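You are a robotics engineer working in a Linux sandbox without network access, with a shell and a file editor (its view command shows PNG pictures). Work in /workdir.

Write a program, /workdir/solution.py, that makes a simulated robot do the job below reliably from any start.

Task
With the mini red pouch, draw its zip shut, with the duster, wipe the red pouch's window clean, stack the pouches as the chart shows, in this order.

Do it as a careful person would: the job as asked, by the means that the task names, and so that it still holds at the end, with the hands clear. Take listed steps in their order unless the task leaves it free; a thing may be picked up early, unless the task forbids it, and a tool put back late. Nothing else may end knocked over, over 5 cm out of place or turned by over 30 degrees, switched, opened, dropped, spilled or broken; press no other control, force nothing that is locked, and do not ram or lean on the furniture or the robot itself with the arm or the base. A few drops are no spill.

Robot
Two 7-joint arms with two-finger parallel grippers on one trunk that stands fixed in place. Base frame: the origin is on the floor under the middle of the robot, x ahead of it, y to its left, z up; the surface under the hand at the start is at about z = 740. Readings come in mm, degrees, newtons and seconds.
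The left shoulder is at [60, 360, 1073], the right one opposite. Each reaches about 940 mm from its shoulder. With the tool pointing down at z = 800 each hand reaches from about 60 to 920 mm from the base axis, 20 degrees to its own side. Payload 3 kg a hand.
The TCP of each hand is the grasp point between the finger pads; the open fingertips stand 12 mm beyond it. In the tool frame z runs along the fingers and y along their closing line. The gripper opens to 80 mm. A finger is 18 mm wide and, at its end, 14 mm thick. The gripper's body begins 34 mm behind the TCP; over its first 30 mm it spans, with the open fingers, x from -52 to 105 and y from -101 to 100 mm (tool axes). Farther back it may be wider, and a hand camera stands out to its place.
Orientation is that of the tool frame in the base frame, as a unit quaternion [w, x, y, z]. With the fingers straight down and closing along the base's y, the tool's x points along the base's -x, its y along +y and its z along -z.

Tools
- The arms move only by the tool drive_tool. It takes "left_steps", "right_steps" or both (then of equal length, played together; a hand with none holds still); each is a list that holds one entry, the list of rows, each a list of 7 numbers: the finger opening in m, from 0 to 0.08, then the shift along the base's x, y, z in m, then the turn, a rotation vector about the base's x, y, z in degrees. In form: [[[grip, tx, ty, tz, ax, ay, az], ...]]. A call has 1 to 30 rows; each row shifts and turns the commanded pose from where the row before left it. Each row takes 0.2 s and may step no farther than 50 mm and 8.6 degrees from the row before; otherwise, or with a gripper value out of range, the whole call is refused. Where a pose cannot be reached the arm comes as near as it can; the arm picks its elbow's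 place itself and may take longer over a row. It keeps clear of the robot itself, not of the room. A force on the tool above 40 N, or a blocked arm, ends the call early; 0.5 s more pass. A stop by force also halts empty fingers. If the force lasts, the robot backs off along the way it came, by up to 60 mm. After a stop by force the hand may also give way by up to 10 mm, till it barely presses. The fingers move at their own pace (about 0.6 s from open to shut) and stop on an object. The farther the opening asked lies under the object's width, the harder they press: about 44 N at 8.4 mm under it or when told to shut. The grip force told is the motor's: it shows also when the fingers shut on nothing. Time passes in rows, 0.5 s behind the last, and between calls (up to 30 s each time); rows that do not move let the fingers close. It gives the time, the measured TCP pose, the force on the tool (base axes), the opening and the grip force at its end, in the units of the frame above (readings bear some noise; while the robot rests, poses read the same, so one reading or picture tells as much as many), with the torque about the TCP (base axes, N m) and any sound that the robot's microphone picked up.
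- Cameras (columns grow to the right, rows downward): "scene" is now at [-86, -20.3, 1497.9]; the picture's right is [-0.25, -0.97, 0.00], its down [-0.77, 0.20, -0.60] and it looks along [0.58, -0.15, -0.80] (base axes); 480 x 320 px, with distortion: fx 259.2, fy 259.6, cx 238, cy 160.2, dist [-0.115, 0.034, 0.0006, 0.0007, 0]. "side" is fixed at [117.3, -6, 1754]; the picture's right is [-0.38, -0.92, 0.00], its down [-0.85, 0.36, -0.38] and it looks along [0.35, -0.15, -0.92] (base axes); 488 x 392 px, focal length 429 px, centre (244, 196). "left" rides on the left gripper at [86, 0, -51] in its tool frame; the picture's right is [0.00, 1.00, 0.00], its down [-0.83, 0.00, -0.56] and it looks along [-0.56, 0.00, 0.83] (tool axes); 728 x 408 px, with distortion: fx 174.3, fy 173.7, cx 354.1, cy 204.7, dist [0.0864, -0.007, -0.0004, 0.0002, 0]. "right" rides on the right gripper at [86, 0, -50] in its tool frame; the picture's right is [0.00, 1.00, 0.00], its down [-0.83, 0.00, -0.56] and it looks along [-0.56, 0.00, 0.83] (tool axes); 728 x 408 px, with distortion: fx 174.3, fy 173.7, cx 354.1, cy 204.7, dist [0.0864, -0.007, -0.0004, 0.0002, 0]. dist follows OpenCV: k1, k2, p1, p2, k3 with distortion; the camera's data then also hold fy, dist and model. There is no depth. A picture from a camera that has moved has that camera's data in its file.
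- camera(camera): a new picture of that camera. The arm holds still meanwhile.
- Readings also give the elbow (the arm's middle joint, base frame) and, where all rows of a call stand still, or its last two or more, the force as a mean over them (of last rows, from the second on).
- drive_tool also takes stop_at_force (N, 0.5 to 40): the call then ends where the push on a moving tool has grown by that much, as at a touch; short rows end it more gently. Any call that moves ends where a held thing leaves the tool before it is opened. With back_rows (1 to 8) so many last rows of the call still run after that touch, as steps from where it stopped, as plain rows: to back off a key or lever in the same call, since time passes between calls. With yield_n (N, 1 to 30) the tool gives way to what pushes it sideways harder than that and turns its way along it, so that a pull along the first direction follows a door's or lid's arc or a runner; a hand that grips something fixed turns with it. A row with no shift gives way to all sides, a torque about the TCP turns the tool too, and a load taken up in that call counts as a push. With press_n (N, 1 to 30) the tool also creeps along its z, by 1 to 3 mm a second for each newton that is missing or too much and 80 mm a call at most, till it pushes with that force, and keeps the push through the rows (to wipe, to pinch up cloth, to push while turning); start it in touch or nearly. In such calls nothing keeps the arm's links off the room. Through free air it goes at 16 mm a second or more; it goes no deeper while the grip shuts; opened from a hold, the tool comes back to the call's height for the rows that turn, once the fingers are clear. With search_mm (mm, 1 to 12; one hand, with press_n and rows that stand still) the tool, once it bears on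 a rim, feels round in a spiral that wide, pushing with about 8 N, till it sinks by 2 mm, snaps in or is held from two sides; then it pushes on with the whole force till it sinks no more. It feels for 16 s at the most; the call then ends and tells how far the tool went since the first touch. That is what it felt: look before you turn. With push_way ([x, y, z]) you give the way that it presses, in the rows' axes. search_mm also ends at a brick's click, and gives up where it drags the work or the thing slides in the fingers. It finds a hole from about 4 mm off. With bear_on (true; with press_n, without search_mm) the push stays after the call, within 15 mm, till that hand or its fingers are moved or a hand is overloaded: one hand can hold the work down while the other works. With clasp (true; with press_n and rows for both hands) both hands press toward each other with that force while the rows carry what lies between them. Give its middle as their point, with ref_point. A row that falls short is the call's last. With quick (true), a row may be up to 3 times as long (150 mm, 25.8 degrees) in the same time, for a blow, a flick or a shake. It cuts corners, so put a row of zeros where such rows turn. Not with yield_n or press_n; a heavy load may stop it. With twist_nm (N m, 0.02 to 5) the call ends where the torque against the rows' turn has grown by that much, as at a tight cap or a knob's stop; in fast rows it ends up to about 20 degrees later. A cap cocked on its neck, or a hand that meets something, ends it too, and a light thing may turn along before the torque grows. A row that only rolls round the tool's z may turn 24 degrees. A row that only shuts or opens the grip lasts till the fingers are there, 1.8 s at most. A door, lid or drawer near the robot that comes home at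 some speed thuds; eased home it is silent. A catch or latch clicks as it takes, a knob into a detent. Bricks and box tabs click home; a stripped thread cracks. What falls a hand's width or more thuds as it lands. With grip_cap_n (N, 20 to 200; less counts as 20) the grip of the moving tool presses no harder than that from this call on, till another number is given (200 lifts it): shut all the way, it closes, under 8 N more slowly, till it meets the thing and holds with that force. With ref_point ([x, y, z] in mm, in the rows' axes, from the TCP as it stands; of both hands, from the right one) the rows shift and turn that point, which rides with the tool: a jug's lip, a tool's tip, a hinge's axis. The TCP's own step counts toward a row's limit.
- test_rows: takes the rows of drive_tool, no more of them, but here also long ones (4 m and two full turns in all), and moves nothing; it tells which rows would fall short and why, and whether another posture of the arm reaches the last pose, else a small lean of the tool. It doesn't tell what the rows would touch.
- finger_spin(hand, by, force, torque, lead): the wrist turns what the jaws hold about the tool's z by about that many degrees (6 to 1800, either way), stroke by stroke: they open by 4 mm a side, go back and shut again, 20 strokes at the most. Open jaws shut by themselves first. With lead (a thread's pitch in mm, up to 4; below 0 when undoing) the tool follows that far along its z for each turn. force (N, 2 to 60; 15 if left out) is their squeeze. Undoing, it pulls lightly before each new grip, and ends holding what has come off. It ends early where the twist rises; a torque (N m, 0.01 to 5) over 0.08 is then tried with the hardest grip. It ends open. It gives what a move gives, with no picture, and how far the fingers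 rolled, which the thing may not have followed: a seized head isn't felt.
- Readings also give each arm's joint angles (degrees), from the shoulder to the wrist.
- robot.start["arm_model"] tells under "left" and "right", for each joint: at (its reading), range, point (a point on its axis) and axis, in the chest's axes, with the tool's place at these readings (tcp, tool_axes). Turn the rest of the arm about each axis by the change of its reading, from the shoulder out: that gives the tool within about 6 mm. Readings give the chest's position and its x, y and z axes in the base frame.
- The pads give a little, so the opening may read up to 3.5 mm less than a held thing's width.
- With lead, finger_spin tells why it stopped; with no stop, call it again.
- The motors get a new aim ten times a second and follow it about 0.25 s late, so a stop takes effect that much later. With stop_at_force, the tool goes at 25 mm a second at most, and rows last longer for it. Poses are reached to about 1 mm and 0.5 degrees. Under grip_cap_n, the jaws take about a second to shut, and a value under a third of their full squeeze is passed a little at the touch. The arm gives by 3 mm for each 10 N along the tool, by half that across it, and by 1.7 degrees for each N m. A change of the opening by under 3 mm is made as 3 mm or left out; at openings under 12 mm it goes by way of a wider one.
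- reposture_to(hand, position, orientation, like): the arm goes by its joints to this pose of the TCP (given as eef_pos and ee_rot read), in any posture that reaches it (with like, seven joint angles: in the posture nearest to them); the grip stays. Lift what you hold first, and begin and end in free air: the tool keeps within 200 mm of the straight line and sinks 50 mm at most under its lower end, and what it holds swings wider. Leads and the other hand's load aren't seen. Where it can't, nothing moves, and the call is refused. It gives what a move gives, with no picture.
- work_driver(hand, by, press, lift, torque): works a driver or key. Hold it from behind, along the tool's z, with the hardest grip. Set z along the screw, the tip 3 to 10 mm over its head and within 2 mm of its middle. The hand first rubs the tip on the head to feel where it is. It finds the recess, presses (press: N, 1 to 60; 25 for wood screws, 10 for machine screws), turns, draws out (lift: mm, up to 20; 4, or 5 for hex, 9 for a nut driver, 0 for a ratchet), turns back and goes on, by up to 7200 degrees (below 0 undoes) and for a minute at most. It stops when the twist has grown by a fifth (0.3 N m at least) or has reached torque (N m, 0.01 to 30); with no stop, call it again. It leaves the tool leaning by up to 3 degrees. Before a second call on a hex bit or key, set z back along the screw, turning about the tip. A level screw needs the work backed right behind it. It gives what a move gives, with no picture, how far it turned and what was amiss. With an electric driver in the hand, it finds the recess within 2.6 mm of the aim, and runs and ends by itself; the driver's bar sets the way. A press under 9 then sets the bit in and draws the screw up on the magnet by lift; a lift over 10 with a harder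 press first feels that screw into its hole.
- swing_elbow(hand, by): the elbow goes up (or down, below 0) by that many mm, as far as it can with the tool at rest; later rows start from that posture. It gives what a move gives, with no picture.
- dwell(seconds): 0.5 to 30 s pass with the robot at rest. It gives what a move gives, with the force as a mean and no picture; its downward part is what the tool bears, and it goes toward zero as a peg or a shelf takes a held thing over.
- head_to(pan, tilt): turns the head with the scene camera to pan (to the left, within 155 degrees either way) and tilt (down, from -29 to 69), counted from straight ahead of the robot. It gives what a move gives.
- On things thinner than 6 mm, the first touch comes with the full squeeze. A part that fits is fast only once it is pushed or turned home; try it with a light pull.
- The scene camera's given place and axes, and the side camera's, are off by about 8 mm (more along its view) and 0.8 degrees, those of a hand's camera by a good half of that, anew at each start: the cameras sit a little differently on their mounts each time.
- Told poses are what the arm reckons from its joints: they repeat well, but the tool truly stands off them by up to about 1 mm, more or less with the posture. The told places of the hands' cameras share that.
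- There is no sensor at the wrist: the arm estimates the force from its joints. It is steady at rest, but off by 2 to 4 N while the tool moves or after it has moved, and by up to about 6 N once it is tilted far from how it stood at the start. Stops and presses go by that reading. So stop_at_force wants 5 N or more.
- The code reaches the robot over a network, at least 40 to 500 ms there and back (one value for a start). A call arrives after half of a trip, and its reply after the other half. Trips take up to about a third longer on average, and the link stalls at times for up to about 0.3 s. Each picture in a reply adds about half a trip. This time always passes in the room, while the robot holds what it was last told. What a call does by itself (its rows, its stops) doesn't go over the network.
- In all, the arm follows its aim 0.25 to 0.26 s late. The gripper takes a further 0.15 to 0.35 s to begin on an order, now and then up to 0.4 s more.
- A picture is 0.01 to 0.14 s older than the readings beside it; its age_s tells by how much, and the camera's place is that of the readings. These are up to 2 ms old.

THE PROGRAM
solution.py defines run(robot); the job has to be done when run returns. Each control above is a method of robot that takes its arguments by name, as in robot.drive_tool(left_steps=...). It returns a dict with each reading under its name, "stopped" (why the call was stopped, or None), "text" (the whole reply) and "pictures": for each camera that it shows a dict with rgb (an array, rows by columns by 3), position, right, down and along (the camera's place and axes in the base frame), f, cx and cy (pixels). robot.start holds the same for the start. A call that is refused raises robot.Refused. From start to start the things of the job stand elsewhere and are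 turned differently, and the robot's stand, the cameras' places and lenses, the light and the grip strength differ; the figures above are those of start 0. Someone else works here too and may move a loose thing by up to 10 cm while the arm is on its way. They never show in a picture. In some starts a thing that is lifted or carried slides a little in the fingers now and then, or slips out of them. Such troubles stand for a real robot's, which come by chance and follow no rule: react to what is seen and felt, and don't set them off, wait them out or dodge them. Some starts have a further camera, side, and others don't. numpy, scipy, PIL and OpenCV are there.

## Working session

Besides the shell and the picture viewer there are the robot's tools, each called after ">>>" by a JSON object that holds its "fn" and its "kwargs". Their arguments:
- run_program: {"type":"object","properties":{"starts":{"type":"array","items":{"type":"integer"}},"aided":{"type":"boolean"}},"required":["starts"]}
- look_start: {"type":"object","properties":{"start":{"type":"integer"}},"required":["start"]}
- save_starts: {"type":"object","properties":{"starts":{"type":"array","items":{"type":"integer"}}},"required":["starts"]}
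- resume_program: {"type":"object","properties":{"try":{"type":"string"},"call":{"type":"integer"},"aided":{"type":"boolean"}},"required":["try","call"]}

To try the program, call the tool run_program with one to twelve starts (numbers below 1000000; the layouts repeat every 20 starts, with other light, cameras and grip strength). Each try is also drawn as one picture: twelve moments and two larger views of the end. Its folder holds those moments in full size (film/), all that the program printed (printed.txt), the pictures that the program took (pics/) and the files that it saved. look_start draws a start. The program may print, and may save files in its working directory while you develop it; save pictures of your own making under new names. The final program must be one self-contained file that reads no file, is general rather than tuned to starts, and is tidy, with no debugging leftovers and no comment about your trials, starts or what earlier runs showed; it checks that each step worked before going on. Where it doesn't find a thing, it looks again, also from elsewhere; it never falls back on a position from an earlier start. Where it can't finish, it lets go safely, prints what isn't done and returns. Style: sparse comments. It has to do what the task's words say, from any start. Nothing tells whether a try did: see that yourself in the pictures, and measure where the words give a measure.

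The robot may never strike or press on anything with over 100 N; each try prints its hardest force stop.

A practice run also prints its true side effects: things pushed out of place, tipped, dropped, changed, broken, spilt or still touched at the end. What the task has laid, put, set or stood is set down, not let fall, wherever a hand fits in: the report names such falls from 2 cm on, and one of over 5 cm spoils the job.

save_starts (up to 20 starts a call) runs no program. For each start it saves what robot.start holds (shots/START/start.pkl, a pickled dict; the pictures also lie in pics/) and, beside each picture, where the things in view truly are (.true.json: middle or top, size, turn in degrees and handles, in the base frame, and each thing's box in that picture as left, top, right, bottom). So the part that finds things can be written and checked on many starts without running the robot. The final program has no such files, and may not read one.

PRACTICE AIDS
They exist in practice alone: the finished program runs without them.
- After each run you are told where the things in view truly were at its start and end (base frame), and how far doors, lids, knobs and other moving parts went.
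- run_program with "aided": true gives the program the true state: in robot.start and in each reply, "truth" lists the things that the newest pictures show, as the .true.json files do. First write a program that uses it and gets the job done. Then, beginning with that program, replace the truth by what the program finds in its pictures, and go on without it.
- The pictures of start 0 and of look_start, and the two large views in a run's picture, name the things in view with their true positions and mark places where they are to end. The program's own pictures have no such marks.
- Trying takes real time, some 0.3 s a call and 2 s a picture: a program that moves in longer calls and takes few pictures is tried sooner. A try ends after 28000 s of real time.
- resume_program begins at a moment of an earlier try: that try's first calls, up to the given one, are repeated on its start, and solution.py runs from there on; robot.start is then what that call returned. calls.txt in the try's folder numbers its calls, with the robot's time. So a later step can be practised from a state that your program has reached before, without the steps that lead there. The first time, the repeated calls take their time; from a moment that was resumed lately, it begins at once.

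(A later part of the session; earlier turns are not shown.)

```bash
cd /workdir && cat src/p2_find.py
```

```text
# ---------------------------------------------------------------- finding things

POUCH, CORNER = vec(52.3, 76.8), 26.0
PLATE, CARD = vec(72.5, 100), vec(55, 80)
THICK = {'red': 36.0, 'blue': 24.5, 'card': 2.0, 'plate': 8.0, 'duster': 3.0, 'rack': 110.0}
ZIP_DEPTH, ZIP_END, PULL = 15.5, 56.0, 27.0


class Thing(namedtuple('Thing', 'pos yaw', defaults=(0.0,))):
    """The middle of a thing's top, and the heading of its short axis."""

    def at(self, x, y, z=0.0):
        return self.pos + turn(Z, self.yaw) @ vec(x, y, z)

    def local(self, point):
        return (point - self.pos) @ turn(Z, self.yaw)

    def gap(self, half, point):
        return norm(np.maximum(abs(self.local(point)[:2]) - half, 0))


def apart(a, b):
    return norm((a - b)[:2])


def placed(points, poses):
    """Points turned and shifted by each row of x, y, yaw."""
    ahead, left = heading(poses[:, 2:]), heading(poses[:, 2:] + 90)
    return points[:, :1] * ahead + points[:, 1:2] * left + points[:, 2:] * Z + poses[:, None] * (1, 1, 0)


def disc(size):
    return cv2.getStructuringElement(cv2.MORPH_ELLIPSE, (int(size) | 1,) * 2)


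def colour_mask(view, colour):
    """Pale colours are judged against the board's wood, which takes out the camera's cast."""
    r, g, b = np.moveaxis(view.log, 2, 0)
    tan = (r - b > 0.24) & (r - g < 0.36) & (g - b > 0.1)
    wood = tan & (g >= np.percentile(g[tan], 95) - 0.3) if tan.any() else ~tan
    warm, light = r - b - np.median((r - b)[wood]), g - np.median(g[wood])
    masks = {
        'red': (r - g > 0.45) & (b - g > -0.12),
        'blue': (b - r > 0.4) & (b - g > 0.1),
        'wood': (abs(warm) < 0.15) & (r - g < 0.3) & (light > -0.45),
        'rack': tan & (light < -0.5),
        'plate': (abs(warm + 0.38) < 0.18) & (light > -0.2),
        'duster': (abs(warm + 0.28) < 0.12) & (abs(light + 0.45) < 0.4),
        'pull': (light < -0.7) & (abs(r - g) < 0.4),
    }
    return masks[colour].astype(np.float32)


class Plan:
    """A view redrawn square on, as if all that it shows lay in one plane."""

    def __init__(self, view, middle, half, cell, axes=(X, Y), wall=np.inf):
        rows, columns = (np.arange(-h, h + cell, cell) for h in half)
        self.points = middle + rows[:, None, None] * axes[0] + columns[:, None] * axes[1]
        self.view, self.cell, self.pixels = view, cell, view.project(self.points)
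        self.seen = (self.show(view.free) > 0.99) & (self.points[..., 0] < wall)

    def show(self, image):
        return self.view.sample(image, self.pixels)

    def mask(self, colour):
        return self.seen & (self.show(colour_mask(self.view, colour)) > 0.5)

    def morph(self, mask, how, size):
        return cv2.morphologyEx(mask.astype(np.uint8), how, disc(size / self.cell)) > 0

    def blobs(self, colour, least, fill=0, trim=0, within=True):
        """Patches of a colour with at least that area, the largest first."""
        mask = self.morph(self.mask(colour) & within, cv2.MORPH_CLOSE, fill)
        labels, _ = ndimage.label(self.morph(mask, cv2.MORPH_OPEN, trim))
        areas = np.bincount(labels.ravel())[1:] * self.cell ** 2
        return [labels == i + 1 for i in np.argsort(-areas) if areas[i] >= least]

    def oblong(self, blob):
        points = self.points[blob]
        (x, y), (a, b), angle = cv2.minAreaRect(points[:, :2].astype(np.float32))
        return Thing(vec(x, y, points[0, 2]), wrap(angle + 90 * (a > b)))


def find_layout(view, floor, wall):
    """Rough places of everything on the board that bears the red pouch, from afar."""
    plan = Plan(view, vec(650, 0, floor + 12), (500, 850), 3.0, wall=wall - 25)
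    reds = plan.blobs('red', 5000, 12, 12)
    for wood in plan.blobs('wood', 40000, trim=12):
        board = wood.any(axis=1)[:, None] & wood.any(axis=0)
        red = [blob for blob in reds if board[blob].mean() > 0.6]
        if red:
            near = plan.morph(board, cv2.MORPH_DILATE, 120)
            found = {
                'red': red[:1],
                'blue': plan.blobs('blue', 6000, 0, 60, near),
                'duster': plan.blobs('duster', 2500, 6, 36, board)[:1],
                'plate': plan.blobs('plate', 14000, 0, 75, near)[:1],
                'rack': plan.blobs('rack', 4000, 15, 45, board)[:1],
            }
            return {kind: [Thing(at_height(pos, floor + THICK[kind]), yaw) for pos, yaw in map(plan.oblong, blobs)]
                    for kind, blobs in found.items() if blobs}
    return {}


def find_bare_spot(view, near):
    plan = Plan(view, near, (60, 170), 2.0)
    room = ndimage.distance_transform_edt(np.pad(plan.morph(plan.mask('wood'), cv2.MORPH_CLOSE, 10), 1))[1:-1, 1:-1]
    return plan.points[np.unravel_index(room.argmax(), room.shape)] if room.max() > 12 else None


def find_chart_bar(view, x):
    """Where the line of sight to the chart's red bar crosses the upright plane at x."""
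    plan = Plan(view, vec(x, view.eye[1], 1100), (270, 700), 2.0, (Z, Y))
    blue = plan.morph(plan.mask('blue'), cv2.MORPH_DILATE, 60)
    bars = [blob for blob in plan.blobs('red', 600, 14) if blue[blob].any()]
    return plan.points[bars[0]].mean(axis=0) if bars else None


def crossing(eyes, points):
    ways = [(point - eye) / norm(point - eye) for eye, point in zip(eyes, points)]
    across = [np.eye(3) - np.outer(way, way) for way in ways]
    return np.linalg.solve(sum(across), sum(a @ eye for a, eye in zip(across, eyes)))


def read_chart(view, bar, floor):
    """The layers from the bottom up: coloured bars are pouches, thin tan ones are cards."""
    plan = Plan(view, at_height(bar, floor + 280), (220, 35), 1.0, (Z, Y))
    seen = plan.seen.all(axis=1)
    r, g, b = plan.show(view.log).mean(axis=1).T
    blue, red = (ndimage.binary_closing(seen & rows, np.ones(9)) for rows in (b - r > 0.5, r - g > 0.6))
    rest = seen & ~blue & ~red
    if not rest.any():
        return []
    paper = rest & (g >= np.median(g[rest]))
    card = rest & (g - b > np.median((g - b)[paper]) + 0.06) & (g < np.median(g[paper]) - 0.15)
    layers = [(band.start, kind) for kind, rows, least in (('blue', blue, 15), ('red', red, 15), ('card', card, 3))
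              for band, in ndimage.find_objects(ndimage.label(rows)[0]) if band.stop - band.start >= least]
    return [kind for _, kind in sorted(layers)]


def fit_outline(view, unlike, guess, half, corner=0.0, thick=0.0):
    """The pose at which the image steps up most clearly across the outline of a box."""
    arc = (0, 30, 60, 90) if corner else (0,)
    corners = [vec(*(half - corner), 0) * np.sign(heading(45.0 + q)) + corner * heading(q + a + 0.0)
               for q in (0, 90, 180, 270) for a in arc]
    points, ways = polyline(corners + corners[:1], 9)

    def score(poses, gaps):
        at, way = placed(points + Z * guess.pos[2], poses), placed(ways, poses * Z)
        at[..., 2] -= thick * (np.cross(view.eye - at, way)[..., 2] > 0)
        sides = [view.across(unlike, at, way, gap) for gap in gaps]
        return np.mean([np.tanh((out - inside) / (0.1 + inside)) * seen for inside, out, seen in sides], axis=(0, 2))

    pixel = view.focal[0] / norm(guess.pos - view.eye)
    pose, quality = search(lambda p: score(p, [7 * pixel]), (*guess.pos[:2], guess.yaw), (30, 30, 18), (5, 5, 6), 1)
    if quality < 0.7:
        pose, _ = search(lambda p: score(p, [9 * pixel]), pose, (130, 130, 90), (10, 10, 10), 1)
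    gaps = vec(0.8, 2, 4.5) * pixel
    (x, y, yaw), quality = search(lambda p: score(p, gaps), pose, (9, 9, 8), (3, 3, 2))
    return Thing(vec(x, y, guess.pos[2]), wrap(yaw, guess.yaw)), quality


def find(view, kind, guess):
    """The thing near the guess, and how well it shows, from 0 to 1."""
    if kind == 'rack':
        return find_racked_card(view, guess)
    if kind == 'duster':
        return find_duster(view, guess)
    if kind == 'card':
        return find_flat_card(view, guess)
    unlike = 1 - cv2.morphologyEx(colour_mask(view, kind), cv2.MORPH_CLOSE, disc(9))
    shape = (PLATE, 0.0) if kind == 'plate' else (POUCH, CORNER)
    return fit_outline(view, 0.25 * unlike, guess, *shape, THICK[kind])


def find_flat_card(view, guess):
    """It has nearly the board's colour, so only part of its outline shows well."""
    plan = Plan(view, guess.pos, (40, 40), 4.0)
    tan = plan.mask('wood')
    if not tan.any():
        return guess, 0.0
    image = view.log - np.median(plan.show(view.log)[tan], axis=0)
    card, quality = fit_outline(view, np.hypot(image[..., 1], 3 * (image[..., 0] - image[..., 2])), guess, CARD)
    return card, 1.3 * quality * Plan(view, card.pos, (36, 36), 4.0).mask('wood').mean()


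def find_duster(view, guess):
    plan = Plan(view, guess.pos, (190, 190), 2.0)
    wood, best = plan.mask('wood'), (guess, 0.0)
    for blob in plan.blobs('duster', 1500, 8, 24):
        around = plan.morph(blob, cv2.MORPH_DILATE, 24) & ~plan.morph(blob, cv2.MORPH_DILATE, 10)
        quality = (wood[around].mean() + plan.seen[around].all()) / 2 * (blob.sum() * plan.cell ** 2 < 15000)
        if quality > best[1]:
            best = Thing(plan.points[blob].mean(axis=0)), quality
    return best


def find_racked_card(view, guess):
    """An upright card, by its light cut edges round a dark face; its yaw is that of its top edge."""
    w = CARD[1]
    points, ways = polyline(vec((-w, 0, -70), (-w, 0, 0), (w, 0, 0), (w, 0, -50)) + Z * guess.pos[2], 6)
    inner = points * (0.93, 1, 1) - Z * 7
    green = np.ascontiguousarray(view.log[..., 1])

    def score(poses, gap):
        at = placed(points, poses)
        one, other, seen = view.across(green, at, placed(ways, poses * Z), gap)
        edge, face = (view.sample(green, view.project(p)) for p in (at, placed(inner, poses)))
        peak = np.tanh(4 * (edge - one)) + np.tanh(4 * (edge - other))
        return ((peak + np.tanh(4 * (edge - face))) * seen).mean(axis=1) / 2

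    pose, _ = search(lambda p: score(p, 3.0), (*guess.pos[:2], 0), (51, 130, 4), (3, 1.3, 2), 1)
    (x, y, yaw), quality = search(lambda p: score(p, 2.5), pose, (4, 1.5, 1.5), (1, 0.5, 0.5), 2)
    return Thing(vec(x, y, guess.pos[2]), yaw), quality


def zip_track(s):
    """The slider's place on a pouch and the heading into the pouch, s mm on from the middle of its end."""
    straight, arc = POUCH[0] - CORNER, CORNER * np.pi / 2
    inward = 90 + np.sign(s) * np.clip((abs(s) - straight) / arc, 0, 1) * 90
    middle = np.stack([np.clip(s, -straight, straight), CORNER - POUCH[1] + np.maximum(abs(s) - straight - arc, 0),
                       np.full_like(inward, -ZIP_DEPTH)], -1)
    return middle - (CORNER + 1) * heading(inward), inward


def find_pull(views, pouch, expected):
    """How far along its track the slider is, where its pull's tip is on the pouch, and how well the pull shows."""
    band = pouch.pos + zip_track(np.arange(-110.0, 111, 4))[0] @ turn(Z, -pouch.yaw)
    darks = [cv2.polylines(colour_mask(view, 'pull'), [view.project(band).round().astype(np.int32)], False, 0.3, 8)
             for view in views]
    darks = [cv2.GaussianBlur(dark, (0, 0), 1.5) for dark in darks]
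    lengths = PULL + vec(-17, -14, -11, -8, -5, -2, 2, 5)[:, None]
    weights = vec(1, 1, 1, 1, 1, 2, -2, -1) / 7

    def ray(poses):
        s, swing, droop = poses.T
        slider, inward = zip_track(s)
        slope = heading(droop)
        return slider[:, None], -(heading(inward + swing) * slope[:, :1] + Z * slope[:, 1:2])[:, None]

    def score(poses):
        slider, way = (part @ turn(Z, -pouch.yaw) for part in ray(poses))
        at, total = pouch.pos + slider + way * lengths, 0
        for view, dark in zip(views, darks):
            one, other, seen = view.across(dark, at, way, 7 * view.focal[0] / norm(pouch.pos - view.eye))
            total = total + ((view.sample(dark, view.project(at)) - (one + other) / 2) * seen) @ weights
        return total / len(views) * (abs(poses[:, 0]) < ZIP_END + 6)

    pose, quality = search(score, (expected, 0, 21), (40, 88, 49), (2, 6, 7), 3)
    slider, way = ray(pose[None])
    return pose[0], (slider + way * PULL).ravel(), quality
```

```bash
cd /workdir && sed -n 1,330p src/p4_job.py
```

```text
# ---------------------------------------------------------------- the job

TABLE = 740.0
CARD_GRIP = 23.0
PINCH = {'blue': 5.5, 'red': 0.0}


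class Job:
    def __init__(self, robot):
        self.rig = Rig(robot)
        self.left, self.right = self.rig.left, self.rig.right
        self.floor = TABLE + 10
        self.things, self.chart, self.stack, self.vacant = {}, [], [], None
        self.slider, self.halves_wiped, self.half_turns = -40.0, 0, 0

    def attempt(self, step, *arguments, tries=3):
        for remaining in range(tries - 1, -1, -1):
            try:
                return step(*arguments)
            except Trouble as trouble:
                print(f'{step.__name__}: {trouble}')
                self.let_go()
                if not remaining:
                    raise

    def let_go(self):
        for arm in (self.left, self.right):
            arm.sync()
            try:
                if arm.holds() and arm.source:
                    pos, angles = arm.source
                    arm.travel(pos + Z * 110, angles)
                    arm.move(pos + Z * 3, pace=5, stop_at_force=8)
                arm.source = None
                if arm.grip == 0:
                    arm.move(grip=28, rest=2, slack=np.inf)
                if apart(arm.pos, arm.home) > 50:
                    arm.rise(45, 15)
                    arm.move(arm.pos + (0, 40 * arm.sign, 90), slack=np.inf)
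                    arm.park()
            except Trouble as trouble:
                print(f'clearing the {arm.side} hand: {trouble}')

    # -- looking

    def hover(self, arm, kind, thing, yaw, shift=0.0):
        height = {'plate': 230, 'card': 210, 'rack': 190}.get(kind, 170)
        eye = thing.pos + shift + Z * height - heading(yaw) * (35 + 20 * abs(np.sin(np.radians(yaw - thing.yaw))))
        arm.aim(eye + vec(-40, 70, 0) * (kind == 'rack'), (yaw, 0, 0))

    def locate(self, arm, kind, guess, yaw=0.0):
        """Looks from straight above; failing that, from higher up and from all round."""
        shifts = [vec(0, 0, 110), vec(0, 130, 90), vec(0, -130, 90), vec(-110, 0, 90)]
        shift = np.zeros(3)
        for _ in range(8):
            self.hover(arm, kind, guess, yaw, shift)
            thing, quality = find(arm.look(), kind, Thing(guess.pos + shift * (0.6, 0.6, 0), guess.yaw))
            if quality > 0.55 and not shift.any() and apart(thing.pos, guess.pos) < (150 if kind == 'rack' else 35):
                return thing
            if quality > 0.55:
                guess, shift = thing, np.zeros(3)
            elif shifts:
                shift = shifts.pop(0)
            else:
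                break
        raise Trouble(f'the {kind} thing was not found')

    def survey(self):
        rig = self.rig
        rig.drive({arm: [Goal(arm.home, (0, 0, 0), 80)] for arm in (self.left, self.right)}, slack=60)
        view, rough = self.scan(('red',))
        rig.wall = max(thing.pos[0] for things in rough.values() for thing in things) + 50
        self.study_chart(view)
        red = self.gauge(rough['red'][0])
        _, self.things = self.scan(('red', 'duster', 'plate', 'rack') + ('blue',) * self.chart.count('blue'), view)
        bias = np.clip(red.pos - self.things['red'][0].pos, -35, 35)
        self.things = {kind: [Thing(pos + bias, yaw) for pos, yaw in things] for kind, things in self.things.items()}
        self.things['red'] = [red]

    def scan(self, wanted, view=None):
        for pan in (None, None, -10, -40, 20):
            if pan is not None:
                self.right.park()
                self.rig.call('head_to', pan=pan, tilt=50)
            view = view or self.rig.overview()
            layout = find_layout(view, self.floor, self.rig.wall)
            if all(len(layout.get(kind, ())) >= wanted.count(kind) for kind in wanted):
                return view, layout
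            view = None
        raise Trouble('not all things of the job were found')

    def gauge(self, guess):
        """Feels the board's height, and takes the right camera's tilt from two views of the red pouch."""
        arm = self.right
        red = self.locate(arm, 'red', guess)
        shots = [arm.shot]
        spot = find_bare_spot(arm.view(*arm.shot), at_height(red.pos, self.floor))
        if spot is None:
            raise Trouble('no bare spot shows on the board')
        arm.travel(at_height(spot, TABLE + 42), (0, 0, 0), 0)
        if not arm.move(at_height(spot, TABLE), pace=1, stop_at_force=6):
            raise Trouble('the board was not felt')
        self.floor = arm.pos[2] - TIP - 0.3
        self.rig.clear = self.floor + 155
        red = Thing(at_height(red.pos, self.floor + THICK['red']), red.yaw)
        self.hover(arm, 'red', red, 110.0)
        shots.append(arm.shoot())

        def mismatch(*tilt):
            arm.tilt = vec(*tilt, 0)
            a, b = (find(arm.view(*shot), 'red', red)[0].pos for shot in shots)
            return (a - b)[:2]

        gaps = np.array([mismatch(*tilt) for tilt in ((0.03, 0), (0, 0.03), (-0.03, 0), (0, -0.03))])
        tilt = np.linalg.lstsq((gaps[2:] - gaps[:2]).T / 0.06, gaps.mean(axis=0), rcond=None)[0]
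        arm.tilt = vec(*tilt, 0) * (norm(tilt) < 0.04)
        return find(arm.view(*shots[1]), 'red', red)[0]

    def study_chart(self, overview):
        """Reads the chart, whose distance is also that of the wall."""
        arm, safe = self.left, self.rig.wall
        guess = find_chart_bar(overview, safe + 70)
        eyes, points = [], []
        for aside in (90, -90, 0, -250, 250):
            arm.aim(vec(safe - 230, aside + (0 if guess is None else guess[1]), self.floor + 380), (0, 30, 0))
            view = arm.look()
            point = find_chart_bar(view, safe)
            if point is not None:
                eyes, points = eyes + [view.eye], points + [point]
            if len(points) == 2:
                break
        else:
            raise Trouble('the chart was not found')
        bar = crossing(eyes, points)
        self.rig.wall = bar[0] - 2
        for back, height in ((160, 230), (190, 260), (150, 200)):
            arm.aim(at_height(bar - X * back, self.floor + height), (0, 45, 0))
            self.chart = read_chart(arm.look(), bar, self.floor)
            if self.chart.count('red') == 1 and 'blue' in self.chart:
                return arm.park()
        raise Trouble('the chart could not be read')

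    # -- the zip

    def inspect_zip(self, expected):
        arm, others = self.right, [0.0, -expected, expected]
        red = self.things['red'][0] = self.locate(arm, 'red', self.things['red'][0], 70.0)
        for _ in range(5):
            views, (slider, inward) = [], zip_track(expected)
            for aside in (-38, 38):
                eye = red.at(*(slider - 72 * heading(inward + aside) + Z * 105))
                arm.aim(eye, (red.yaw + np.clip(inward + aside / 2, 45, 150), 0, 0), over=not views)
                views.append(arm.look())
            s, tip, quality = find_pull(views, red, expected)
            if quality > 0.35 and abs(s - expected) < 20:
                return red, s, tip
            if quality < 0.35 and not others:
                break
            expected = s if quality > 0.35 else others.pop(0)
        raise Trouble('the pull was not found')

    def shut_zip(self):
        red, self.slider, tip = self.inspect_zip(self.slider)
        if self.slider < ZIP_END - 8:
            self.draw_zip(red, self.slider, tip)
            _, self.slider, _ = self.inspect_zip(ZIP_END)
        if self.slider < ZIP_END - 8:
            raise Trouble('the slider is not at its end')

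    def draw_zip(self, red, start, tip):
        """The fingers face the pouch from the pull's tip and swing the pull out as they close."""
        arm, slider = self.right, zip_track(start)[0]
        core = vec(*np.clip(tip[:2], CORNER - POUCH, POUCH - CORNER), 0)
        facing = wrap(np.degrees(np.arctan2(*(core - tip)[1::-1])), 90, 360)
        yaw = np.clip(facing, 15, 145)
        length = (slider - core) @ heading(yaw) + CORNER + 12
        opening = 2 * abs((tip - slider) @ heading(yaw + 90)) + 22

        def goal(s, yaw, pitch, height, pace=5.0):
            pos = red.at(*(zip_track(s)[0] - length * heading(yaw)))
            height = max(height, np.interp(self.things['plate'][0].gap(PLATE, pos), (12, 28), (23, 14)))
            return Goal(at_height(pos, self.floor + height), (red.yaw + yaw, pitch, 0), pace=pace)

        lean = min(arm.lean(*goal(start, yaw, 0, 0)[:2]), 8)
        height = np.clip(THICK['red'] + tip[2], 14.5 + lean / 10, 24)
        above = goal(start, yaw, -lean, 70, 30)._replace(grip=opening)
        arm.follow([above, Goal(), Goal(), goal(start, yaw, -lean, height, 8)])
        arm.look()  # DEV
        arm.move(grip=0, rest=2, grip_cap_n=200)
        arm.look()  # DEV
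        if not 0.7 < arm.opening < 2.6:
            raise Trouble('the pull is not between the fingers')
        arm.follow([goal(start, a, -lean, 17) for a in np.linspace(yaw, max(yaw, 85), 10)])
        path = [goal(s, np.clip(zip_track(s)[1], max(yaw, 85), 145), np.interp(s, (-30, 50), (-lean, 13)), 17)
                for s in np.linspace(start, ZIP_END + 22, 24)]
        arm.follow(path[:1])
        aside = at_height(red.at(0, 230), self.rig.clear)
        self.hold(red.at(-4, 35), (red.yaw - 65, 16, 0), 50, aside)
        arm.follow(path + [Goal()] * 2, slack=10)
        arm.look()  # DEV
        arm.follow(path[-3:-2])
        arm.move(grip=14, rest=2)
        arm.move(arm.pos - heading(arm.angles[0]) * 15 + Z * 12, pace=8)
        self.left.rise(60, 12)
        self.left.move(aside)
        self.left.park()

    def hold(self, point, angles, grip, via):
        arm = self.left
        arm.travel(via, angles)
        arm.follow([Goal(point + (0, 40, 60), grip=grip), Goal(point + Z * 30, pace=25),
                    Goal(at_height(point, self.floor + 23), pace=8)])
        arm.move(rest=3, press_n=20, bear_on=True, push_way=[0, 0, -1])

    # -- the window

    def wipe_window(self):
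        arm = self.right
        self.take_duster()
        while self.halves_wiped < 2:
            if self.halves_wiped > self.half_turns:
                self.turn_pouch()
            self.wipe_half()
        self.left.park()
        pos, angles = arm.source
        arm.travel(pos + Z * 65, angles)
        arm.move(pos + Z * 3, pace=10)
        arm.move(grip=50, rest=1)
        arm.source = None
        arm.move(pos + Z * 90, pace=25)
        self.things['duster'] = [self.locate(arm, 'duster', self.things['duster'][0])]

    def take_duster(self):
        arm = self.right
        for yaw, height, grip in ((0, 14.0, 44), (70, 12.5, 60), (0, 11.5, 70)):
            duster = self.things['duster'][0] = self.locate(arm, 'duster', self.things['duster'][0])
            lean = arm.lean(duster.pos, (yaw, 0, 0))
            pos, angles = at_height(duster.pos, self.floor + height + lean / 10), (yaw, -lean, 0)
            arm.follow([Goal(pos + Z * 70, angles, grip, 25), Goal(pos + Z * 25, pace=20), Goal(pos, pace=7)])
            arm.move(grip=0, rest=2, grip_cap_n=200)
            if arm.holds():
                arm.source = pos, angles
                return arm.move(at_height(pos, self.rig.clear), pace=25)
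        raise Trouble('the duster could not be pinched up')

    def stand_by(self):
        red = self.things['red'][0]
        self.right.travel(at_height(red.at(20, -200), self.rig.clear + 10), (red.yaw + 90, 28, 0))

    def wipe_half(self):
        """Wipes the right half of the window while the left hand holds the other."""
        arm = self.right
        for _ in range(3):
            self.stand_by()
            red = self.things['red'][0] = self.locate(self.left, 'red', self.things['red'][0], -90.0)
            self.hold(red.at(0, 60), (red.yaw - 90, 20, 0), 44, red.at(0, 100, 110))
            angles = (red.yaw + 90, 28, -arm.lean(red.at(-30, -58), (red.yaw + 90, 28, 0)))
            arm.follow([Goal(red.at(0, -60, 100), angles, pace=30), Goal(red.at(0, -35, 70), pace=20),
                        Goal(red.at(0, -35, 3), pace=12)])
            arm.follow([Goal(red.at(x, y, z), pace=17) for x in (0, 15, 30, 22, 7, -7, -22, -30, -15)
                        for y, z in ((-58, 3), (0, -1), (-58, 3))], slack=10)
            if not arm.holds():
                raise Trouble('the duster has left the fingers')
            arm.move(red.at(0, -70, 120), pace=25)
            self.stand_by()
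            self.left.rise(60, 12)
            self.things['red'] = [self.locate(self.left, 'red', red, -90.0)]
            if apart(self.things['red'][0].at(0, -40), red.at(0, -40)) < 25:
                self.halves_wiped += 1
                return
        raise Trouble('the pouch slides about under the duster')

    def turn_pouch(self):
        """Half a turn under the spread fingers, far enough from the plate for the corners to pass."""
        arm, red, plate = self.left, self.things['red'][0], self.things['plate'][0]
        spot = red.pos
        while plate.gap(PLATE, spot) < 95 and apart(spot, red.pos) < 25:
            spot = spot + Y * 5
        arm.travel(red.pos + Z * 40, (red.yaw, 0, 0), 80)
        arm.follow([Goal(red.pos - Z, pace=10), Goal(), Goal(spot - Z, pace=5), Goal(angles=(-188, 0, 0)), Goal(),
                    Goal(spot + Z * 50, pace=15)])
        self.things['red'] = [Thing(spot)]
        self.half_turns += 1

    # -- the stack

    def build_stack(self):
        self.stack = [('plate', self.attempt(self.locate, self.right, 'plate', self.things['plate'][0]))]
        for kind in self.chart:
            self.attempt(self.add_layer, kind)

    def target(self):
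        """Where the next layer goes: between the plate's middle and that of the top layer."""
        plate, top = self.stack[0][1], self.stack[-1][1]
        yaw = wrap(plate.yaw, -10)
        return Thing(at_height((plate.pos + top.pos) / 2, top.pos[2]), (yaw + wrap(top.yaw, yaw)) / 2)

    def add_layer(self, kind):
        arm = self.right
        if kind == 'card':
            self.take_card()
            self.lay_card()
        else:
            self.take_pouch(arm, kind, self.next_pouch(kind))
            self.lay_pouch(arm, kind, self.target())
        pos, yaw = self.target()
        spot = Thing(pos + Z * THICK[kind], yaw)
        layer = self.locate(arm, kind, spot)
        print('LAYER', kind, spot.local(layer.pos)[:2], round(layer.yaw - yaw, 1))  # DEV
        for _ in range(3):
            if apart(layer.pos, pos) < 9:
                break
            if len(self.stack) == 1:
                self.centre_card(layer, spot)
            elif not self.square_up(kind, layer, spot):
                break
            layer = self.locate(arm, kind, spot)
            print('LAYER again', spot.local(layer.pos)[:2], round(layer.yaw - yaw, 1))  # DEV
        if kind != 'card':
            self.vacant = self.things[kind].pop(0)
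        self.stack.append((kind, layer))
        self.rig.clear = max(self.rig.clear, layer.pos[2] + 70)

    def square_up(self, kind, layer, spot):
        """Pushes the edge that stands out most with the sides of both fingers, if the wall leaves room."""
        arm, off = self.right, spot.local(layer.pos)
        axis = int(abs(off[1]) > abs(off[0]))
        out = heading(spot.yaw + 90 * axis) * np.sign(off[axis])
```

```bash
cd /workdir && sed -n '331,$p' src/p4_job.py; cat dev/mk.py; cat build.sh; cat dev/rv.py
```

```text
        half, yaw = CARD if kind == 'card' else POUCH, wrap(spot.yaw + 90 * axis, 20)
        angles = (yaw, 12 * (out[0] > 0.5), 0)
        end = spot.pos + out * (half[axis] + 9) - Z * 3
        touch = end + out * (abs(off[axis]) + 40 * abs(np.radians(layer.yaw - spot.yaw)))
        if self.rig.past_wall(touch + out * 4, angles) > 0:
            return False
        arm.travel(touch + out * 10 + Z * 40, angles, 50)
        arm.follow([Goal(touch + out * 10, pace=8), Goal(end, pace=3), Goal(), Goal(end + out * 6, pace=3),
                    Goal(end + out * 6 + Z * 40, pace=15)])
        return True

    def take_card(self):
        arm = self.right
        card = self.locate(arm, 'rack', self.things['rack'][0])
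        if abs(card.pos[1] - arm.pos[1]) < 40:
            card = self.locate(arm, 'rack', Thing(card.pos + Y * 15))
        pos, angles = card.pos - Z * CARD_GRIP, (card.yaw, 0, 0)
        arm.move(card.pos + Z * 30, angles, 16, pace=25, rest=3)
        if arm.move(pos, pace=5, stop_at_force=7):
            raise Trouble('a finger met the cards')
        arm.move(grip=0, rest=5, grip_cap_n=200)
        if not arm.holds():
            raise Trouble('no card is between the fingers')
        arm.source = pos, angles
        arm.follow([Goal(pos + Z * 30, pace=12), Goal(pos + Z * 145, pace=25)])

    def lay_card(self):
        """Stands the card on its far edge and lets it lean down against the lower finger's pad."""
        arm, on_plate = self.right, len(self.stack) == 1
        spot = self.target()
        roll, yaw, width = 22.0, spot.yaw + 90, 2 * CARD[0]
        length = width - CARD_GRIP
        arm.travel(at_height(spot.at(10, 0), max(arm.pos[2], spot.pos[2] + 145)), (yaw, 0, roll * (not on_plate)))
        find(arm.look(), *self.stack[-1])  # DEV
        if on_plate:
            arm.move(spot.at(0, 0, length + 35), pace=25)
            if not arm.move(spot.at(0, 0, length - 12), pace=1.2, stop_at_force=6):
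                raise Trouble('the plate was not felt')
            length = arm.pos[2] - spot.pos[2]
        way, down = heading(spot.yaw), tool(yaw, 0, roll)[:, 2]
        foot = self.rig.off_wall(spot.at(50 if on_plate else 42, 0) - down * length, (yaw, 0, roll)) + down * length
        arm.follow([Goal(foot - down * length + Z * 25, (yaw, 0, roll), pace=20), Goal(foot - down * length + Z * 2, pace=6)])
        arm.move(grip=14)
        arm.source = None
        arm.follow([Goal(foot - down * (length + (106 - length) * k), grip=14 + 66 * k) for k in np.linspace(0.1, 1, 10)])

        def support(lean, ahead=0.0, upright=0.0):
            angles = (yaw, 0, np.interp(lean, (70, 84), (roll, 12 if on_plate else roll)) * (1 - upright))
            edge = foot + way * ahead + width * (Z * np.cos(np.radians(lean)) - way * np.sin(np.radians(lean)))
            return Goal(edge - tool(*angles) @ vec(0, 40, 4), angles, pace=4 if ahead else 9)

        end, push = (83, 0.1) if on_plate else (89, CARD[0] - spot.local(foot)[0])
        for lean in (52, 60, 68, 76):  # DEV
            arm.follow([support(lean - 4), support(lean)])  # DEV
        arm.follow([support(lean) for lean in np.linspace(80, end, 3)] + [support(end, push), Goal()])
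        arm.follow([support(end, push - 8, 1), support(end, -9, 1)])

    def centre_card(self, card, spot):
        """Slides the card over the plate under the spread fingertips."""
        arm, back = self.right, -np.clip(card.pos[0] - spot.pos[0] + 10, 0, 35) * X
        offset = back @ turn(Z, card.yaw) + Z * TIP
        arm.travel(card.at(*offset) + Z * 8, (card.yaw, 0, 0), 70)
        if arm.move(arm.pos - Z * 15, pace=0.8, stop_at_force=5):
            arm.follow([Goal(), Goal(), Goal(at_height(spot.at(*offset), arm.pos[2]), (spot.yaw, 0, 0), pace=3), Goal()],
                       press_n=5)
        arm.rise(30, 10)

    def next_pouch(self, colour):
        """The nearest pouch of the colour; the left hand brings it over if it is out of reach."""
        def far(pouch):
            return apart(pouch.pos - X * 45, self.right.shoulder) > REACH

        pouches = self.things[colour]
        pouches.sort(key=lambda pouch: (far(pouch) and not self.vacant, apart(pouch.pos, self.stack[0][1].pos)))
        pouches[0] = self.locate(self.right, colour, pouches[0], 90.0)
        if far(pouches[0]) and self.vacant and apart(self.vacant.pos, pouches[0].pos) > 60:
            self.right.park()
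            self.take_pouch(self.left, colour, self.locate(self.left, colour, pouches[0], -90.0))
            self.lay_pouch(self.left, colour, Thing(at_height(self.vacant.pos, self.floor)))
            self.left.park()
            pouches[0] = self.locate(self.right, colour, self.vacant, 90.0)
        return pouches[0]

    def take_pouch(self, arm, colour, pouch):
        """Pinches the long wall on the robot's side."""
        pouch = Thing(pouch.pos, wrap(pouch.yaw))
        pos, angles = pouch.at(-44.5, 0, -PINCH[colour]), (pouch.yaw - 90 * arm.sign, 0, 0)
        arm.follow([Goal(pos + Z * 80, angles, 34, 25), Goal(pos + Z * 30, pace=20), Goal(pos, pace=8)])
        arm.move(grip=0, rest=3, grip_cap_n=20)
        if not arm.holds():
            raise Trouble('the pouch is not between the fingers')
        arm.source = pos, angles
        way = heading(pouch.yaw)
        arm.follow([Goal(pos + way * 10 + Z * 40, pace=10), Goal(pos + way * 20 + Z * 150, pace=18)])

    def lay_pouch(self, arm, colour, spot):
        """It hangs from the fingers, so its far side touches first and it levels out on the way down."""
        pos, angles = spot.at(-46.5, 0, THICK[colour] - PINCH[colour]), (spot.yaw - 90 * arm.sign, 0, 0)
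        way, height = heading(spot.yaw), max(arm.pos[2], spot.pos[2] + 140)
        arm.follow([Goal(at_height(arm.pos, height), pace=25), Goal(at_height(pos + way * 12, height), angles, pace=22),
                    Goal(), Goal()])
        arm.look()  # DEV
        arm.follow([Goal(pos + way * ahead + Z * up, pace=pace)
                    for ahead, up, pace in ((12, 105, 15), (12, 60, 8), (8, 40, 7), (2, 20, 7), (0, 7, 5))])
        arm.move(grip=28, rest=2)
        arm.source = None
        arm.follow([Goal(pos + Z * 28, pace=5), Goal(pos + Z * 66, grip=80, pace=10)])
# mk.py "zw:0,3" "s:20,21" -> dev/m3.py, which picks the steps by start
import sys,pickle
M={}
for a in sys.argv[1:]:
    m,l=a.split(':')
    for i in l.split(','): M[pickle.load(open(f'/workdir/shots/{i}/start.pkl','rb'))['left_eef_pos'][0]]=m
open('/workdir/dev/m3.py','w').write(f'''
def run(robot):
    mode = {M}.get(robot.start['left_eef_pos'][0], 'zws')
    job = Job(robot)
    try:
        job.attempt(job.survey, tries=1)
        print('SURVEY', job.floor, job.rig.wall, np.degrees(job.right.tilt).round(2).tolist(), job.chart, {{k: [t.pos for t in v] for k, v in job.things.items()}})
        for k, step in (('z', job.shut_zip), ('w', job.wipe_window)):
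            try:
                if k in mode: job.attempt(step, tries=2)
            except Trouble: pass
        if 's' in mode: job.build_stack(); job.let_go()
    except Trouble as e: print('END', e)
''')
#!/bin/bash
# build.sh [main]: with a main file a traced build, else the clean one
cd /workdir
if [ -n "$1" ]; then cat src/p1_base.py src/p2_find.py src/p3_arm.py dev/trace.py src/p4_job.py $1 > solution.py
else cat src/p1_base.py src/p2_find.py src/p3_arm.py src/p4_job.py src/p5_run.py | grep -v "# DEV" > solution.py; fi
python -c "import ast;ast.parse(open('/workdir/solution.py').read())"
# rv.py RUN_startN call body.py -> solution.py that revives the job's knowledge from that run and calls main(job)
import sys,glob,pickle,re,os,numpy as np
run,call,body=sys.argv[1],int(sys.argv[2]),sys.argv[3]
M={};T={}
for f in sorted(glob.glob(f'/workdir/runs/{run}/*.pkl')):
    n=int(os.path.basename(f)[:3])
    if n>max(call,21): break
    p=pickle.load(open(f,'rb'))
    if p['cam']!='scene': M[p['cam']]=(p['mount'].tolist(),p['tilt'].tolist())
tr=open(f'/workdir/runs/{run}/trace.txt').read()
m=re.search(r'SURVEY (\S+) (\S+) \[.*?\] (\[.*?\]) (\{.*\})',tr)
things=eval(m[4].replace('array','list'))
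for l in tr.split(f'[{call+1}] ')[0].splitlines():
    k=re.search(r'find (red|duster) \[(.*?)\]',l)
    if k: things[k[1]]=[list(map(float,k[2].split()))]
open('/workdir/dev/m4.py','w').write(open(body).read()+f'''

def run(robot):
    Arm.calibrate = lambda *a: None
    robot.start['pictures'] = dict(left=1, right=1)
    job = Job(robot)
    for side, (mount, tilt) in {M}.items():
        arm = getattr(job, side); arm.mount, arm.tilt = vec(*mount), vec(*tilt); arm.grip = 0 if arm.opening < 6 else round(arm.opening)
    job.floor, job.rig.wall, job.chart = {m[1]}, {m[2]}, {m[3]}
    job.rig.clear = job.floor + 155
    job.things = {{k: [Thing(vec(*p)) for p in v] for k, v in {things}.items()}}
    try: main(job)
    except Trouble as e: print('END', e)
''')
os.system('/workdir/build.sh dev/m4.py')
```

```bash
cd /workdir && cat dev/trace.py; cat tmp/z3.py; cat dev/tl.sh; grep -n "def lay_card" -A48 tmp/src017/p4_job.py; cat dev/off.py; cat dev/ed.py
```

```text
# ---- development tracing
import pickle as _pk, time as _tm, sys as _sys
np.set_printoptions(suppress=True, precision=1, linewidth=220)
_call = Rig.call
_print = print; _LOG = open('trace.txt', 'w')
def print(*a):
    _print(*a, file=_LOG, flush=True)
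    if not str(a[0]).startswith(('[', ' ', 'SURVEY')): _print(f'@{_N[0]}', *[str(x)[:110] for x in a])
_N = [0]; _T0 = _tm.time(); _SEEN = {}
def _traced(self, name, **a):
    o = _call(self, name, **a); _N[0] += 1
    f = _sys._getframe(1); names = []
    while f and f.f_code.co_name != 'run':
        if f.f_code.co_name not in ('drive', 'follow', 'move', 'picture', 'look', 'shoot', 'travel', 'aim', 'hover', 'attempt', '<lambda>', '<listcomp>', '<genexpr>'): names.append(f.f_code.co_name)
        f = f.f_back
    tag = '.'.join(names[::-1][-3:])
    if name == 'camera':
        c = a['camera']; arm = getattr(self, c, None); tag = getattr(self, 'tag', None) or tag; self.tag = None
        _pk.dump({**o['pictures'][c], 'cam': c, 'mount': arm and arm.mount, 'tilt': arm and arm.tilt, 'truth': o.get('truth'), 'read': {k: v for k, v in self.state.items() if k not in ('pictures', 'arm_model')}}, open(f'{_N[0]:03d}_{tag}.pkl', 'wb'))
        print(f'[{_N[0]}] pic {c} {tag}')
    else:
        for arm in (self.left, self.right):
            if arm.side + '_steps' in a or a.get('hand') == arm.side:
                print(f"[{_N[0]}] t={o.get('t')} r={_tm.time()-_T0:.0f} {tag} {arm.side[0]} {arm.reading('eef_pos')} a={np.round(arm.angles).astype(int)} e={arm.error():.1f} F={arm.reading('contact_force')} o={arm.opening} g={arm.reading('gripper_force')} q={np.round(arm.reading('joint angles')).astype(int)}" + (f" STOP {o['stopped']}" if o.get('stopped') else '') + (f" SND {o['sound']}" if o.get('sound') else ''))
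    for t in o.get('truth') or []:
        if not any(w in t['name'] for w in ('pouch', 'card', 'duster', 'plate')): continue
        key = (t['name'], *t['centre'], t.get('yaw'), t.get('tilt'))
        if not any(k[0] == key[0] and max(abs(np.array(k[1:4]) - key[1:4])) < 2 and k[4:] == key[4:] for k in _SEEN):
            _SEEN[key] = 1
            print('        T', t['name'], [int(v) for v in t['centre']], t.get('yaw', ''), t.get('tilt', ''), t.get('top_z', ''), [[int(v) for v in c[:2]] for c in t.get('corners', [])] or '')
    return o
Rig.call = _traced
def truth(rig, name): return [t for t in rig.state.get('truth') or [] if name in t['name']]
def _logged(f):
    def g(*a):
        o = f(*a); print('    >>', f.__name__, *[x for x in a if isinstance(x, str)], str(o).replace('np.float64', '').replace('array', '')[:700]); return o
    return g
_find = find
def find(view, kind, guess):
    t, q = _find(view, kind, guess); print(f'    >> find {kind} {t.pos} yaw {t.yaw:.1f} q={q:.2f} (guess {guess.pos} {guess.yaw:.0f})'); return t, q
find_pull, read_chart, crossing = map(_logged, (find_pull, read_chart, crossing))
exec(open('/workdir/dev/off.py').read())
import re
I=[]
for s in (1,3,6,8,9,10,13,14,15,17):
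    fs=sorted(glob.glob(f'runs/019_start{s}/*inspect_zip*.pkl')); o=[]
    i=0
    while i<len(fs):
        v=load(fs[i])
        if 'locate' in fs[i]:
            red,_=find(v,'red',Thing(vec(*tr(v,'red')[0]['centre'][:2],785))); i+=1; continue
        V=[v,load(fs[i+1])]; i+=2
        S=np.arange(-72.,73); sl,inw=zip_track(S); ex=S[np.linalg.norm((sl-72*heading(inw-38)-red.local(v.eye))[:,:2],axis=1).argmin()]
        r=find_pull(V,red,ex); o.append(f'{ex:.0f}>{r[0]} {r[2]:.2f}')
        if s in(9,1,17) and len(o)==2:
          for w in V:
            im=cv2.resize(np.clip(w.rgb[...,::-1],0,255).astype(np.uint8),None,fx=3,fy=3); m=cv2.resize(colour_mask(w,'pull'),None,fx=3,fy=3)>0.5; im[m,0]=160
            draw(w,[red.at(*p) for p in np.r_[np.linspace(zip_track(r[0])[0],r[1],40),sl]],im,s=3); c=(w.project(red.at(60,-50,-18))*3).astype(int); I.append(im[c[1]-110:c[1]+110,c[0]-110:c[0]+110])
    print(s,' | '.join(o))
mont(I,6)
#!/bin/bash
# tl.sh run start from to [filter]: compact log with truth on the same line
/workdir/dev/log.sh $1 $2 $3 $4 200 | grep -vE "${5:-xxxx}" | sed -E 's/t=[0-9.]+ //; s/ g=[0-9.]+//; s/ e=[0-9.]+//; s/ T packing card /C/; s/ T mini blue pouch /B/; s/ T mini red pouch /R/; s/ T white stacking plate /P/; s/ T duster /D/; s/\.0\b//g; s/, /,/g' | sed -E "${F:-s/ F=\[[^]]*\]//}" | awk '/^\[/{printf "\n%s",$0; next}{printf " |%s",$0}'; echo
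329:    def lay_card(self):
330-        """Stands the card on its far edge and lets it lean down on the lower finger."""
331-        arm, on_plate = self.right, len(self.stack) == 1
332-        spot = self.target()
333-        roll, yaw, length = 22.0, spot.yaw + 90, 2 * CARD[0] - CARD_GRIP
334-        arm.travel(at_height(spot.at(10, 0), max(arm.pos[2], spot.pos[2] + 145)), (yaw, 0, roll * (not on_plate)))
335-        find(arm.look(), *self.stack[-1])  # DEV
336-        if on_plate:
337-            arm.move(spot.at(0, 0, length + 35), pace=25)
338-            if not arm.move(spot.at(0, 0, length - 12), pace=1.2, stop_at_force=6):
339-                raise Trouble('the plate was not felt')
340-            length = arm.pos[2] - spot.pos[2]
341-        held = tool(yaw, 0, roll)[:, 2] * length
342-        foot = self.rig.off_wall(spot.at(28 if on_plate else 42, 0) - held, (yaw, 0, roll)) + held
343-        arm.follow([Goal(foot - held + Z * 25, (yaw, 0, roll), pace=20), Goal(foot - held + Z * 2, pace=6)])
344-        arm.move(grip=80, rest=1)
345-        arm.source = None
346-        way = heading(spot.yaw)
347-
348-        def support(lean, push=0.0):
349-            angles = (yaw, 0, np.interp(lean, (44, 90), (roll, 12)))
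350-            tip = foot + way * push + 106 * (Z * np.cos(np.radians(lean)) - way * np.sin(np.radians(lean)))
351-            return Goal(tip - tool(*angles) @ vec(0, 40, -3), angles, pace=6 if push else 9)
352-
353-        end, push = (80, 0.1) if on_plate else (87, CARD[0] - spot.local(foot)[0])
354-        arm.follow([support(lean) for lean in np.linspace(46, end, 11)] + [support(end, push), Goal(), support(end, -9)])
355-
356-    def centre_card(self, card, spot):
357-        """Slides the card over the plate under the spread fingertips."""
358-        arm, back = self.right, -np.clip(card.pos[0] - spot.pos[0] + 10, 0, 35) * X
359-        offset = back @ turn(Z, card.yaw) + Z * TIP
360-        arm.travel(card.at(*offset) + Z * 8, (card.yaw, 0, 0), 70)
361-        if arm.move(arm.pos - Z * 15, pace=0.8, stop_at_force=5):
362-            arm.follow([Goal(), Goal(), Goal(at_height(spot.at(*offset), arm.pos[2]), (spot.yaw, 0, 0), pace=3), Goal()],
363-                       press_n=5)
364-        arm.rise(30, 10)
365-
366-    def next_pouch(self, colour):
367-        """The nearest pouch of the colour; the left hand brings it over if it is out of reach."""
368-        pouches, shoulder = self.things[colour], self.right.shoulder
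369-        pouches.sort(key=lambda pouch: apart(pouch.pos, self.stack[0][1].pos))
370-        if apart(pouches[0].pos - X * 45, shoulder) > REACH and self.vacant and apart(self.vacant.pos, pouches[0].pos) > 60:
371-            self.right.park()
372-            self.take_pouch(self.left, self.locate(self.left, colour, pouches[0], -90.0))
373-            self.lay_pouch(self.left, Thing(at_height(self.vacant.pos, self.floor)), THICK[colour])
374-            self.left.park()
375-            pouches[0] = self.vacant
376-        pouches[0] = self.locate(self.right, colour, pouches[0], 90.0)
377-        return pouches[0]
exec(open('/workdir/src/p1_base.py').read())
import pickle,time,glob,json
np.set_printoptions(suppress=True,precision=2,linewidth=200)
def pose(s,h):
    w,x,y,z=s[h+'_ee_rot']; return np.array(s[h+'_eef_pos']),Rotation.from_quat([x,y,z,w]).as_matrix()
def toolview(p,s,h):
    t,R=pose(s,h)
    return View(p,R.T@(p['position']-t),np.array([p['right'],p['down'],p['along']])@R)
def start(i): return pickle.load(open(f'/workdir/shots/{i}/start.pkl','rb'))
def mount(s,h):
    v=toolview(s['pictures'][h],s,h); return v.eye+fit_mount(v,s[h+'_opening'])[0]
def baseview(p,s,h,m):
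    t,R=pose(s,h); return View(p,t+R@m,np.array([p['right'],p['down'],p['along']]))
def raster(v,o,a,b,w,h,s,img=None):
    A,B=np.meshgrid(np.arange(w*s)/s-w/2,np.arange(h*s)/s-h/2)
    return v.sample(v.rgb[...,::-1].copy() if img is None else img,v.project(np.array(o,float)+A[...,None]*a+B[...,None]*b))
def mont(I,cols,name='/workdir/tmp/m1.png'):
    I=[np.clip(i if i.ndim==3 else np.dstack([i]*3),0,255).astype(np.uint8) for i in I]
    H=max(i.shape[0] for i in I);W=max(i.shape[1] for i in I)
    I=[cv2.copyMakeBorder(i,0,H-i.shape[0],0,W-i.shape[1],0) for i in I]
    while len(I)%cols: I.append(I[0]*0)
    cv2.imwrite(name,np.vstack([np.hstack(I[i:i+cols]) for i in range(0,len(I),cols)]))
def things(i):
    T=[]
    for f in glob.glob(f'/workdir/shots/{i}/pics/*.true.json'):
        for t in json.load(open(f))['things']:
            if not any(t['centre']==u['centre'] for u in T): T.append(t)
    return T
exec(open('/workdir/src/p2_find.py').read()); exec(open('/workdir/src/p3_arm.py').read())
def load(f):
    p=pickle.load(open(f,'rb')); c=p['cam']
    if c=='scene': v=View(p,vec(*p['position']),picture_axes(p))
    else:
        a=Arm.__new__(Arm); a.mount=p['mount']; a.tilt=p.get('tilt',np.zeros(3)); v=a.view(p,*pose(p['read'],c),p['read'][c+'_opening'])
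    v.truth=p['truth'] or []; v.name=f.split('runs/')[-1]; v.p=p
    return v
def tr(v,n): return [t for t in v.truth if n in t['name']]
def label(im,t):
    im=np.ascontiguousarray(np.clip(im,0,255).astype(np.uint8)); cv2.putText(im,t,(3,12),0,0.42,(0,255,255),1); return im
def planimg(pl): return pl.view.sample(pl.view.rgb[...,::-1].copy(),pl.view.project(pl.points))
def draw(v,pts,im=None,col=(0,255,0),s=1):
    im=np.ascontiguousarray(v.rgb[...,::-1].astype(np.uint8)) if im is None else im
    for u in v.project(np.array(pts)): cv2.circle(im,tuple(np.round(u*s+(s-1)/2).astype(int).tolist()),0,col,-1)
    return im
def colourmap(v):
    im=np.zeros(v.free.shape+(3,),np.uint8)
    for k,c in (('pull',(255,0,255)),('wood',(90,160,200)),('rack',(20,60,100)),('plate',(255,255,255)),('duster',(0,200,0)),('red',(0,0,255)),('blue',(255,100,0))): im[(colour_mask(v,k)*v.free)>0]=c
    return im
def sub(f, a, b):
    f = '/workdir/src/' + f if '/' not in f else f
    s = open(f).read(); assert s.count(a) == 1, (f, s.count(a), a); open(f, 'w').write(s.replace(a, b))
def block(f, a, z, b):
    f = '/workdir/src/' + f if '/' not in f else f
    s = open(f).read(); assert s.count(a) == 1, (f, s.count(a), a); i = s.index(a); j = s.index(z, i + 1) if z else len(s); open(f, 'w').write(s[:i] + b + s[j:])
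```

```bash
cd /workdir && python tmp/z3.py && for th in 1.0 1.2; do sed -i -E "s/'pull': \(light < -[0-9.]+\)/'pull': (light < -$th)/" src/p2_find.py; echo TH $th; python tmp/z3.py; done
```

```text
1 -40>-39.5 0.73 | 62>56.0 0.43
3 -40>-39.0 0.72 | 62>56.0 0.68 | -40>-16.0 0.27 | -1>-13.5 0.28 | -71>-48.0 0.27 | 40>56.5 0.40 | 65>53.0 0.72
6 -40>-38.5 0.71 | 62>54.0 0.74 | -40>-15.5 0.28 | -1>14.0 0.28 | 49>59.0 0.59
8 -40>-39.5 0.70 | 62>57.5 0.60
9 -40>-38.0 0.65 | 62>55.5 0.38 | 3>13.0 0.28 | 69>55.5 0.44 | -20>12.5 0.28 | 0>-10.5 0.28 | -40>-12.5 0.27 | 0>13.0 0.28 | 72>54.5 0.45 | -21>13.0 0.28 | 70>55.0 0.44 | 62>50.0 0.43
10 -40>-39.5 0.73 | 62>55.0 0.49 | -40>-12.5 0.27 | -1>-14.0 0.28 | 50>44.5 0.41
13 -40>-39.0 0.72 | 62>55.5 0.66 | -40>-16.5 0.27 | 0>14.0 0.28 | 48>57.5 0.42
14 -40>-39.0 0.70 | 62>52.0 0.71 | -40>-13.0 0.28 | 1>16.0 0.30 | 40>49.0 0.44
15 -40>-38.5 0.70 | 62>55.0 0.72 | -40>-17.0 0.28 | 0>15.0 0.29 | 40>50.5 0.44
17 -40>-39.0 0.70 | 62>60.5 0.46 | -40>-14.5 0.27 | 0>14.0 0.28 | 40>58.5 0.41
TH 1.0
1 -40>-39.0 0.68 | 62>61.5 0.57
3 -40>-38.0 0.64 | 62>61.0 0.64 | -40>-16.0 0.27 | -1>-13.5 0.28 | -71>-48.0 0.27 | 40>61.5 0.44 | 65>60.5 0.58
6 -40>-37.5 0.65 | 62>59.5 0.70 | -40>-15.5 0.28 | -1>14.0 0.28 | 49>58.0 0.59
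8 -40>-38.5 0.64 | 62>61.5 0.62
9 -40>-37.5 0.57 | 62>61.5 0.52 | 3>12.5 0.28 | 69>61.0 0.58 | -20>13.0 0.28 | 0>-10.5 0.28 | -40>-12.5 0.27 | 0>14.0 0.28 | 72>60.5 0.58 | -21>13.0 0.28 | 70>60.5 0.56 | 62>61.5 0.58
10 -40>-38.5 0.67 | 62>48.5 0.37 | -40>-12.5 0.27 | -1>-14.0 0.28 | 50>36.0 0.34
13 -40>-38.5 0.66 | 62>57.5 0.75 | -40>-16.5 0.27 | 0>14.0 0.28 | 48>57.0 0.64
14 -40>-38.5 0.63 | 62>58.5 0.62 | -40>-13.0 0.28 | 1>-14.0 0.28 | 40>57.0 0.28
15 -40>-38.0 0.64 | 62>60.5 0.69 | -40>-17.0 0.28 | 0>12.5 0.28 | 40>61.0 0.44
17 -40>-38.5 0.65 | 62>61.0 0.52 | -40>-14.5 0.27 | 0>12.5 0.28 | 40>61.5 0.56
TH 1.2
1 -40>-38.0 0.41 | 62>61.5 0.68
3 -40>-37.0 0.40 | 62>61.0 0.59 | -40>-16.0 0.27 | -1>-13.5 0.28 | -71>-48.0 0.27 | 40>61.5 0.46 | 65>60.5 0.54
6 -40>-38.0 0.41 | 62>60.5 0.60 | -40>-15.5 0.28 | -1>14.0 0.28 | 49>58.5 0.57
8 -40>-37.5 0.51 | 62>61.5 0.61
9 -40>-37.0 0.31 | 62>61.5 0.70 | 3>12.5 0.28 | 69>61.0 0.70 | -20>13.0 0.28 | 0>-10.5 0.28 | -40>-12.5 0.27 | 0>14.0 0.28 | 72>61.0 0.69 | -21>13.0 0.28 | 70>60.5 0.63 | 62>61.5 0.65
10 -40>-39.0 0.39 | 62>52.5 0.33 | -40>-12.5 0.27 | -1>-14.0 0.28 | 50>36.5 0.34
13 -40>-35.5 0.39 | 62>57.5 0.81 | -40>-16.5 0.27 | 0>14.0 0.28 | 48>59.5 0.62
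14 -40>-35.5 0.35 | 62>58.0 0.59 | -40>-13.0 0.28 | 1>-14.0 0.28 | 40>12.0 0.27
15 -40>-38.0 0.39 | 62>60.5 0.70 | -40>-17.0 0.28 | 0>12.5 0.28 | 40>61.0 0.46
17 -40>-36.0 0.40 | 62>61.0 0.66 | -40>-14.5 0.27 | 0>12.5 0.28 | 40>61.5 0.68
```

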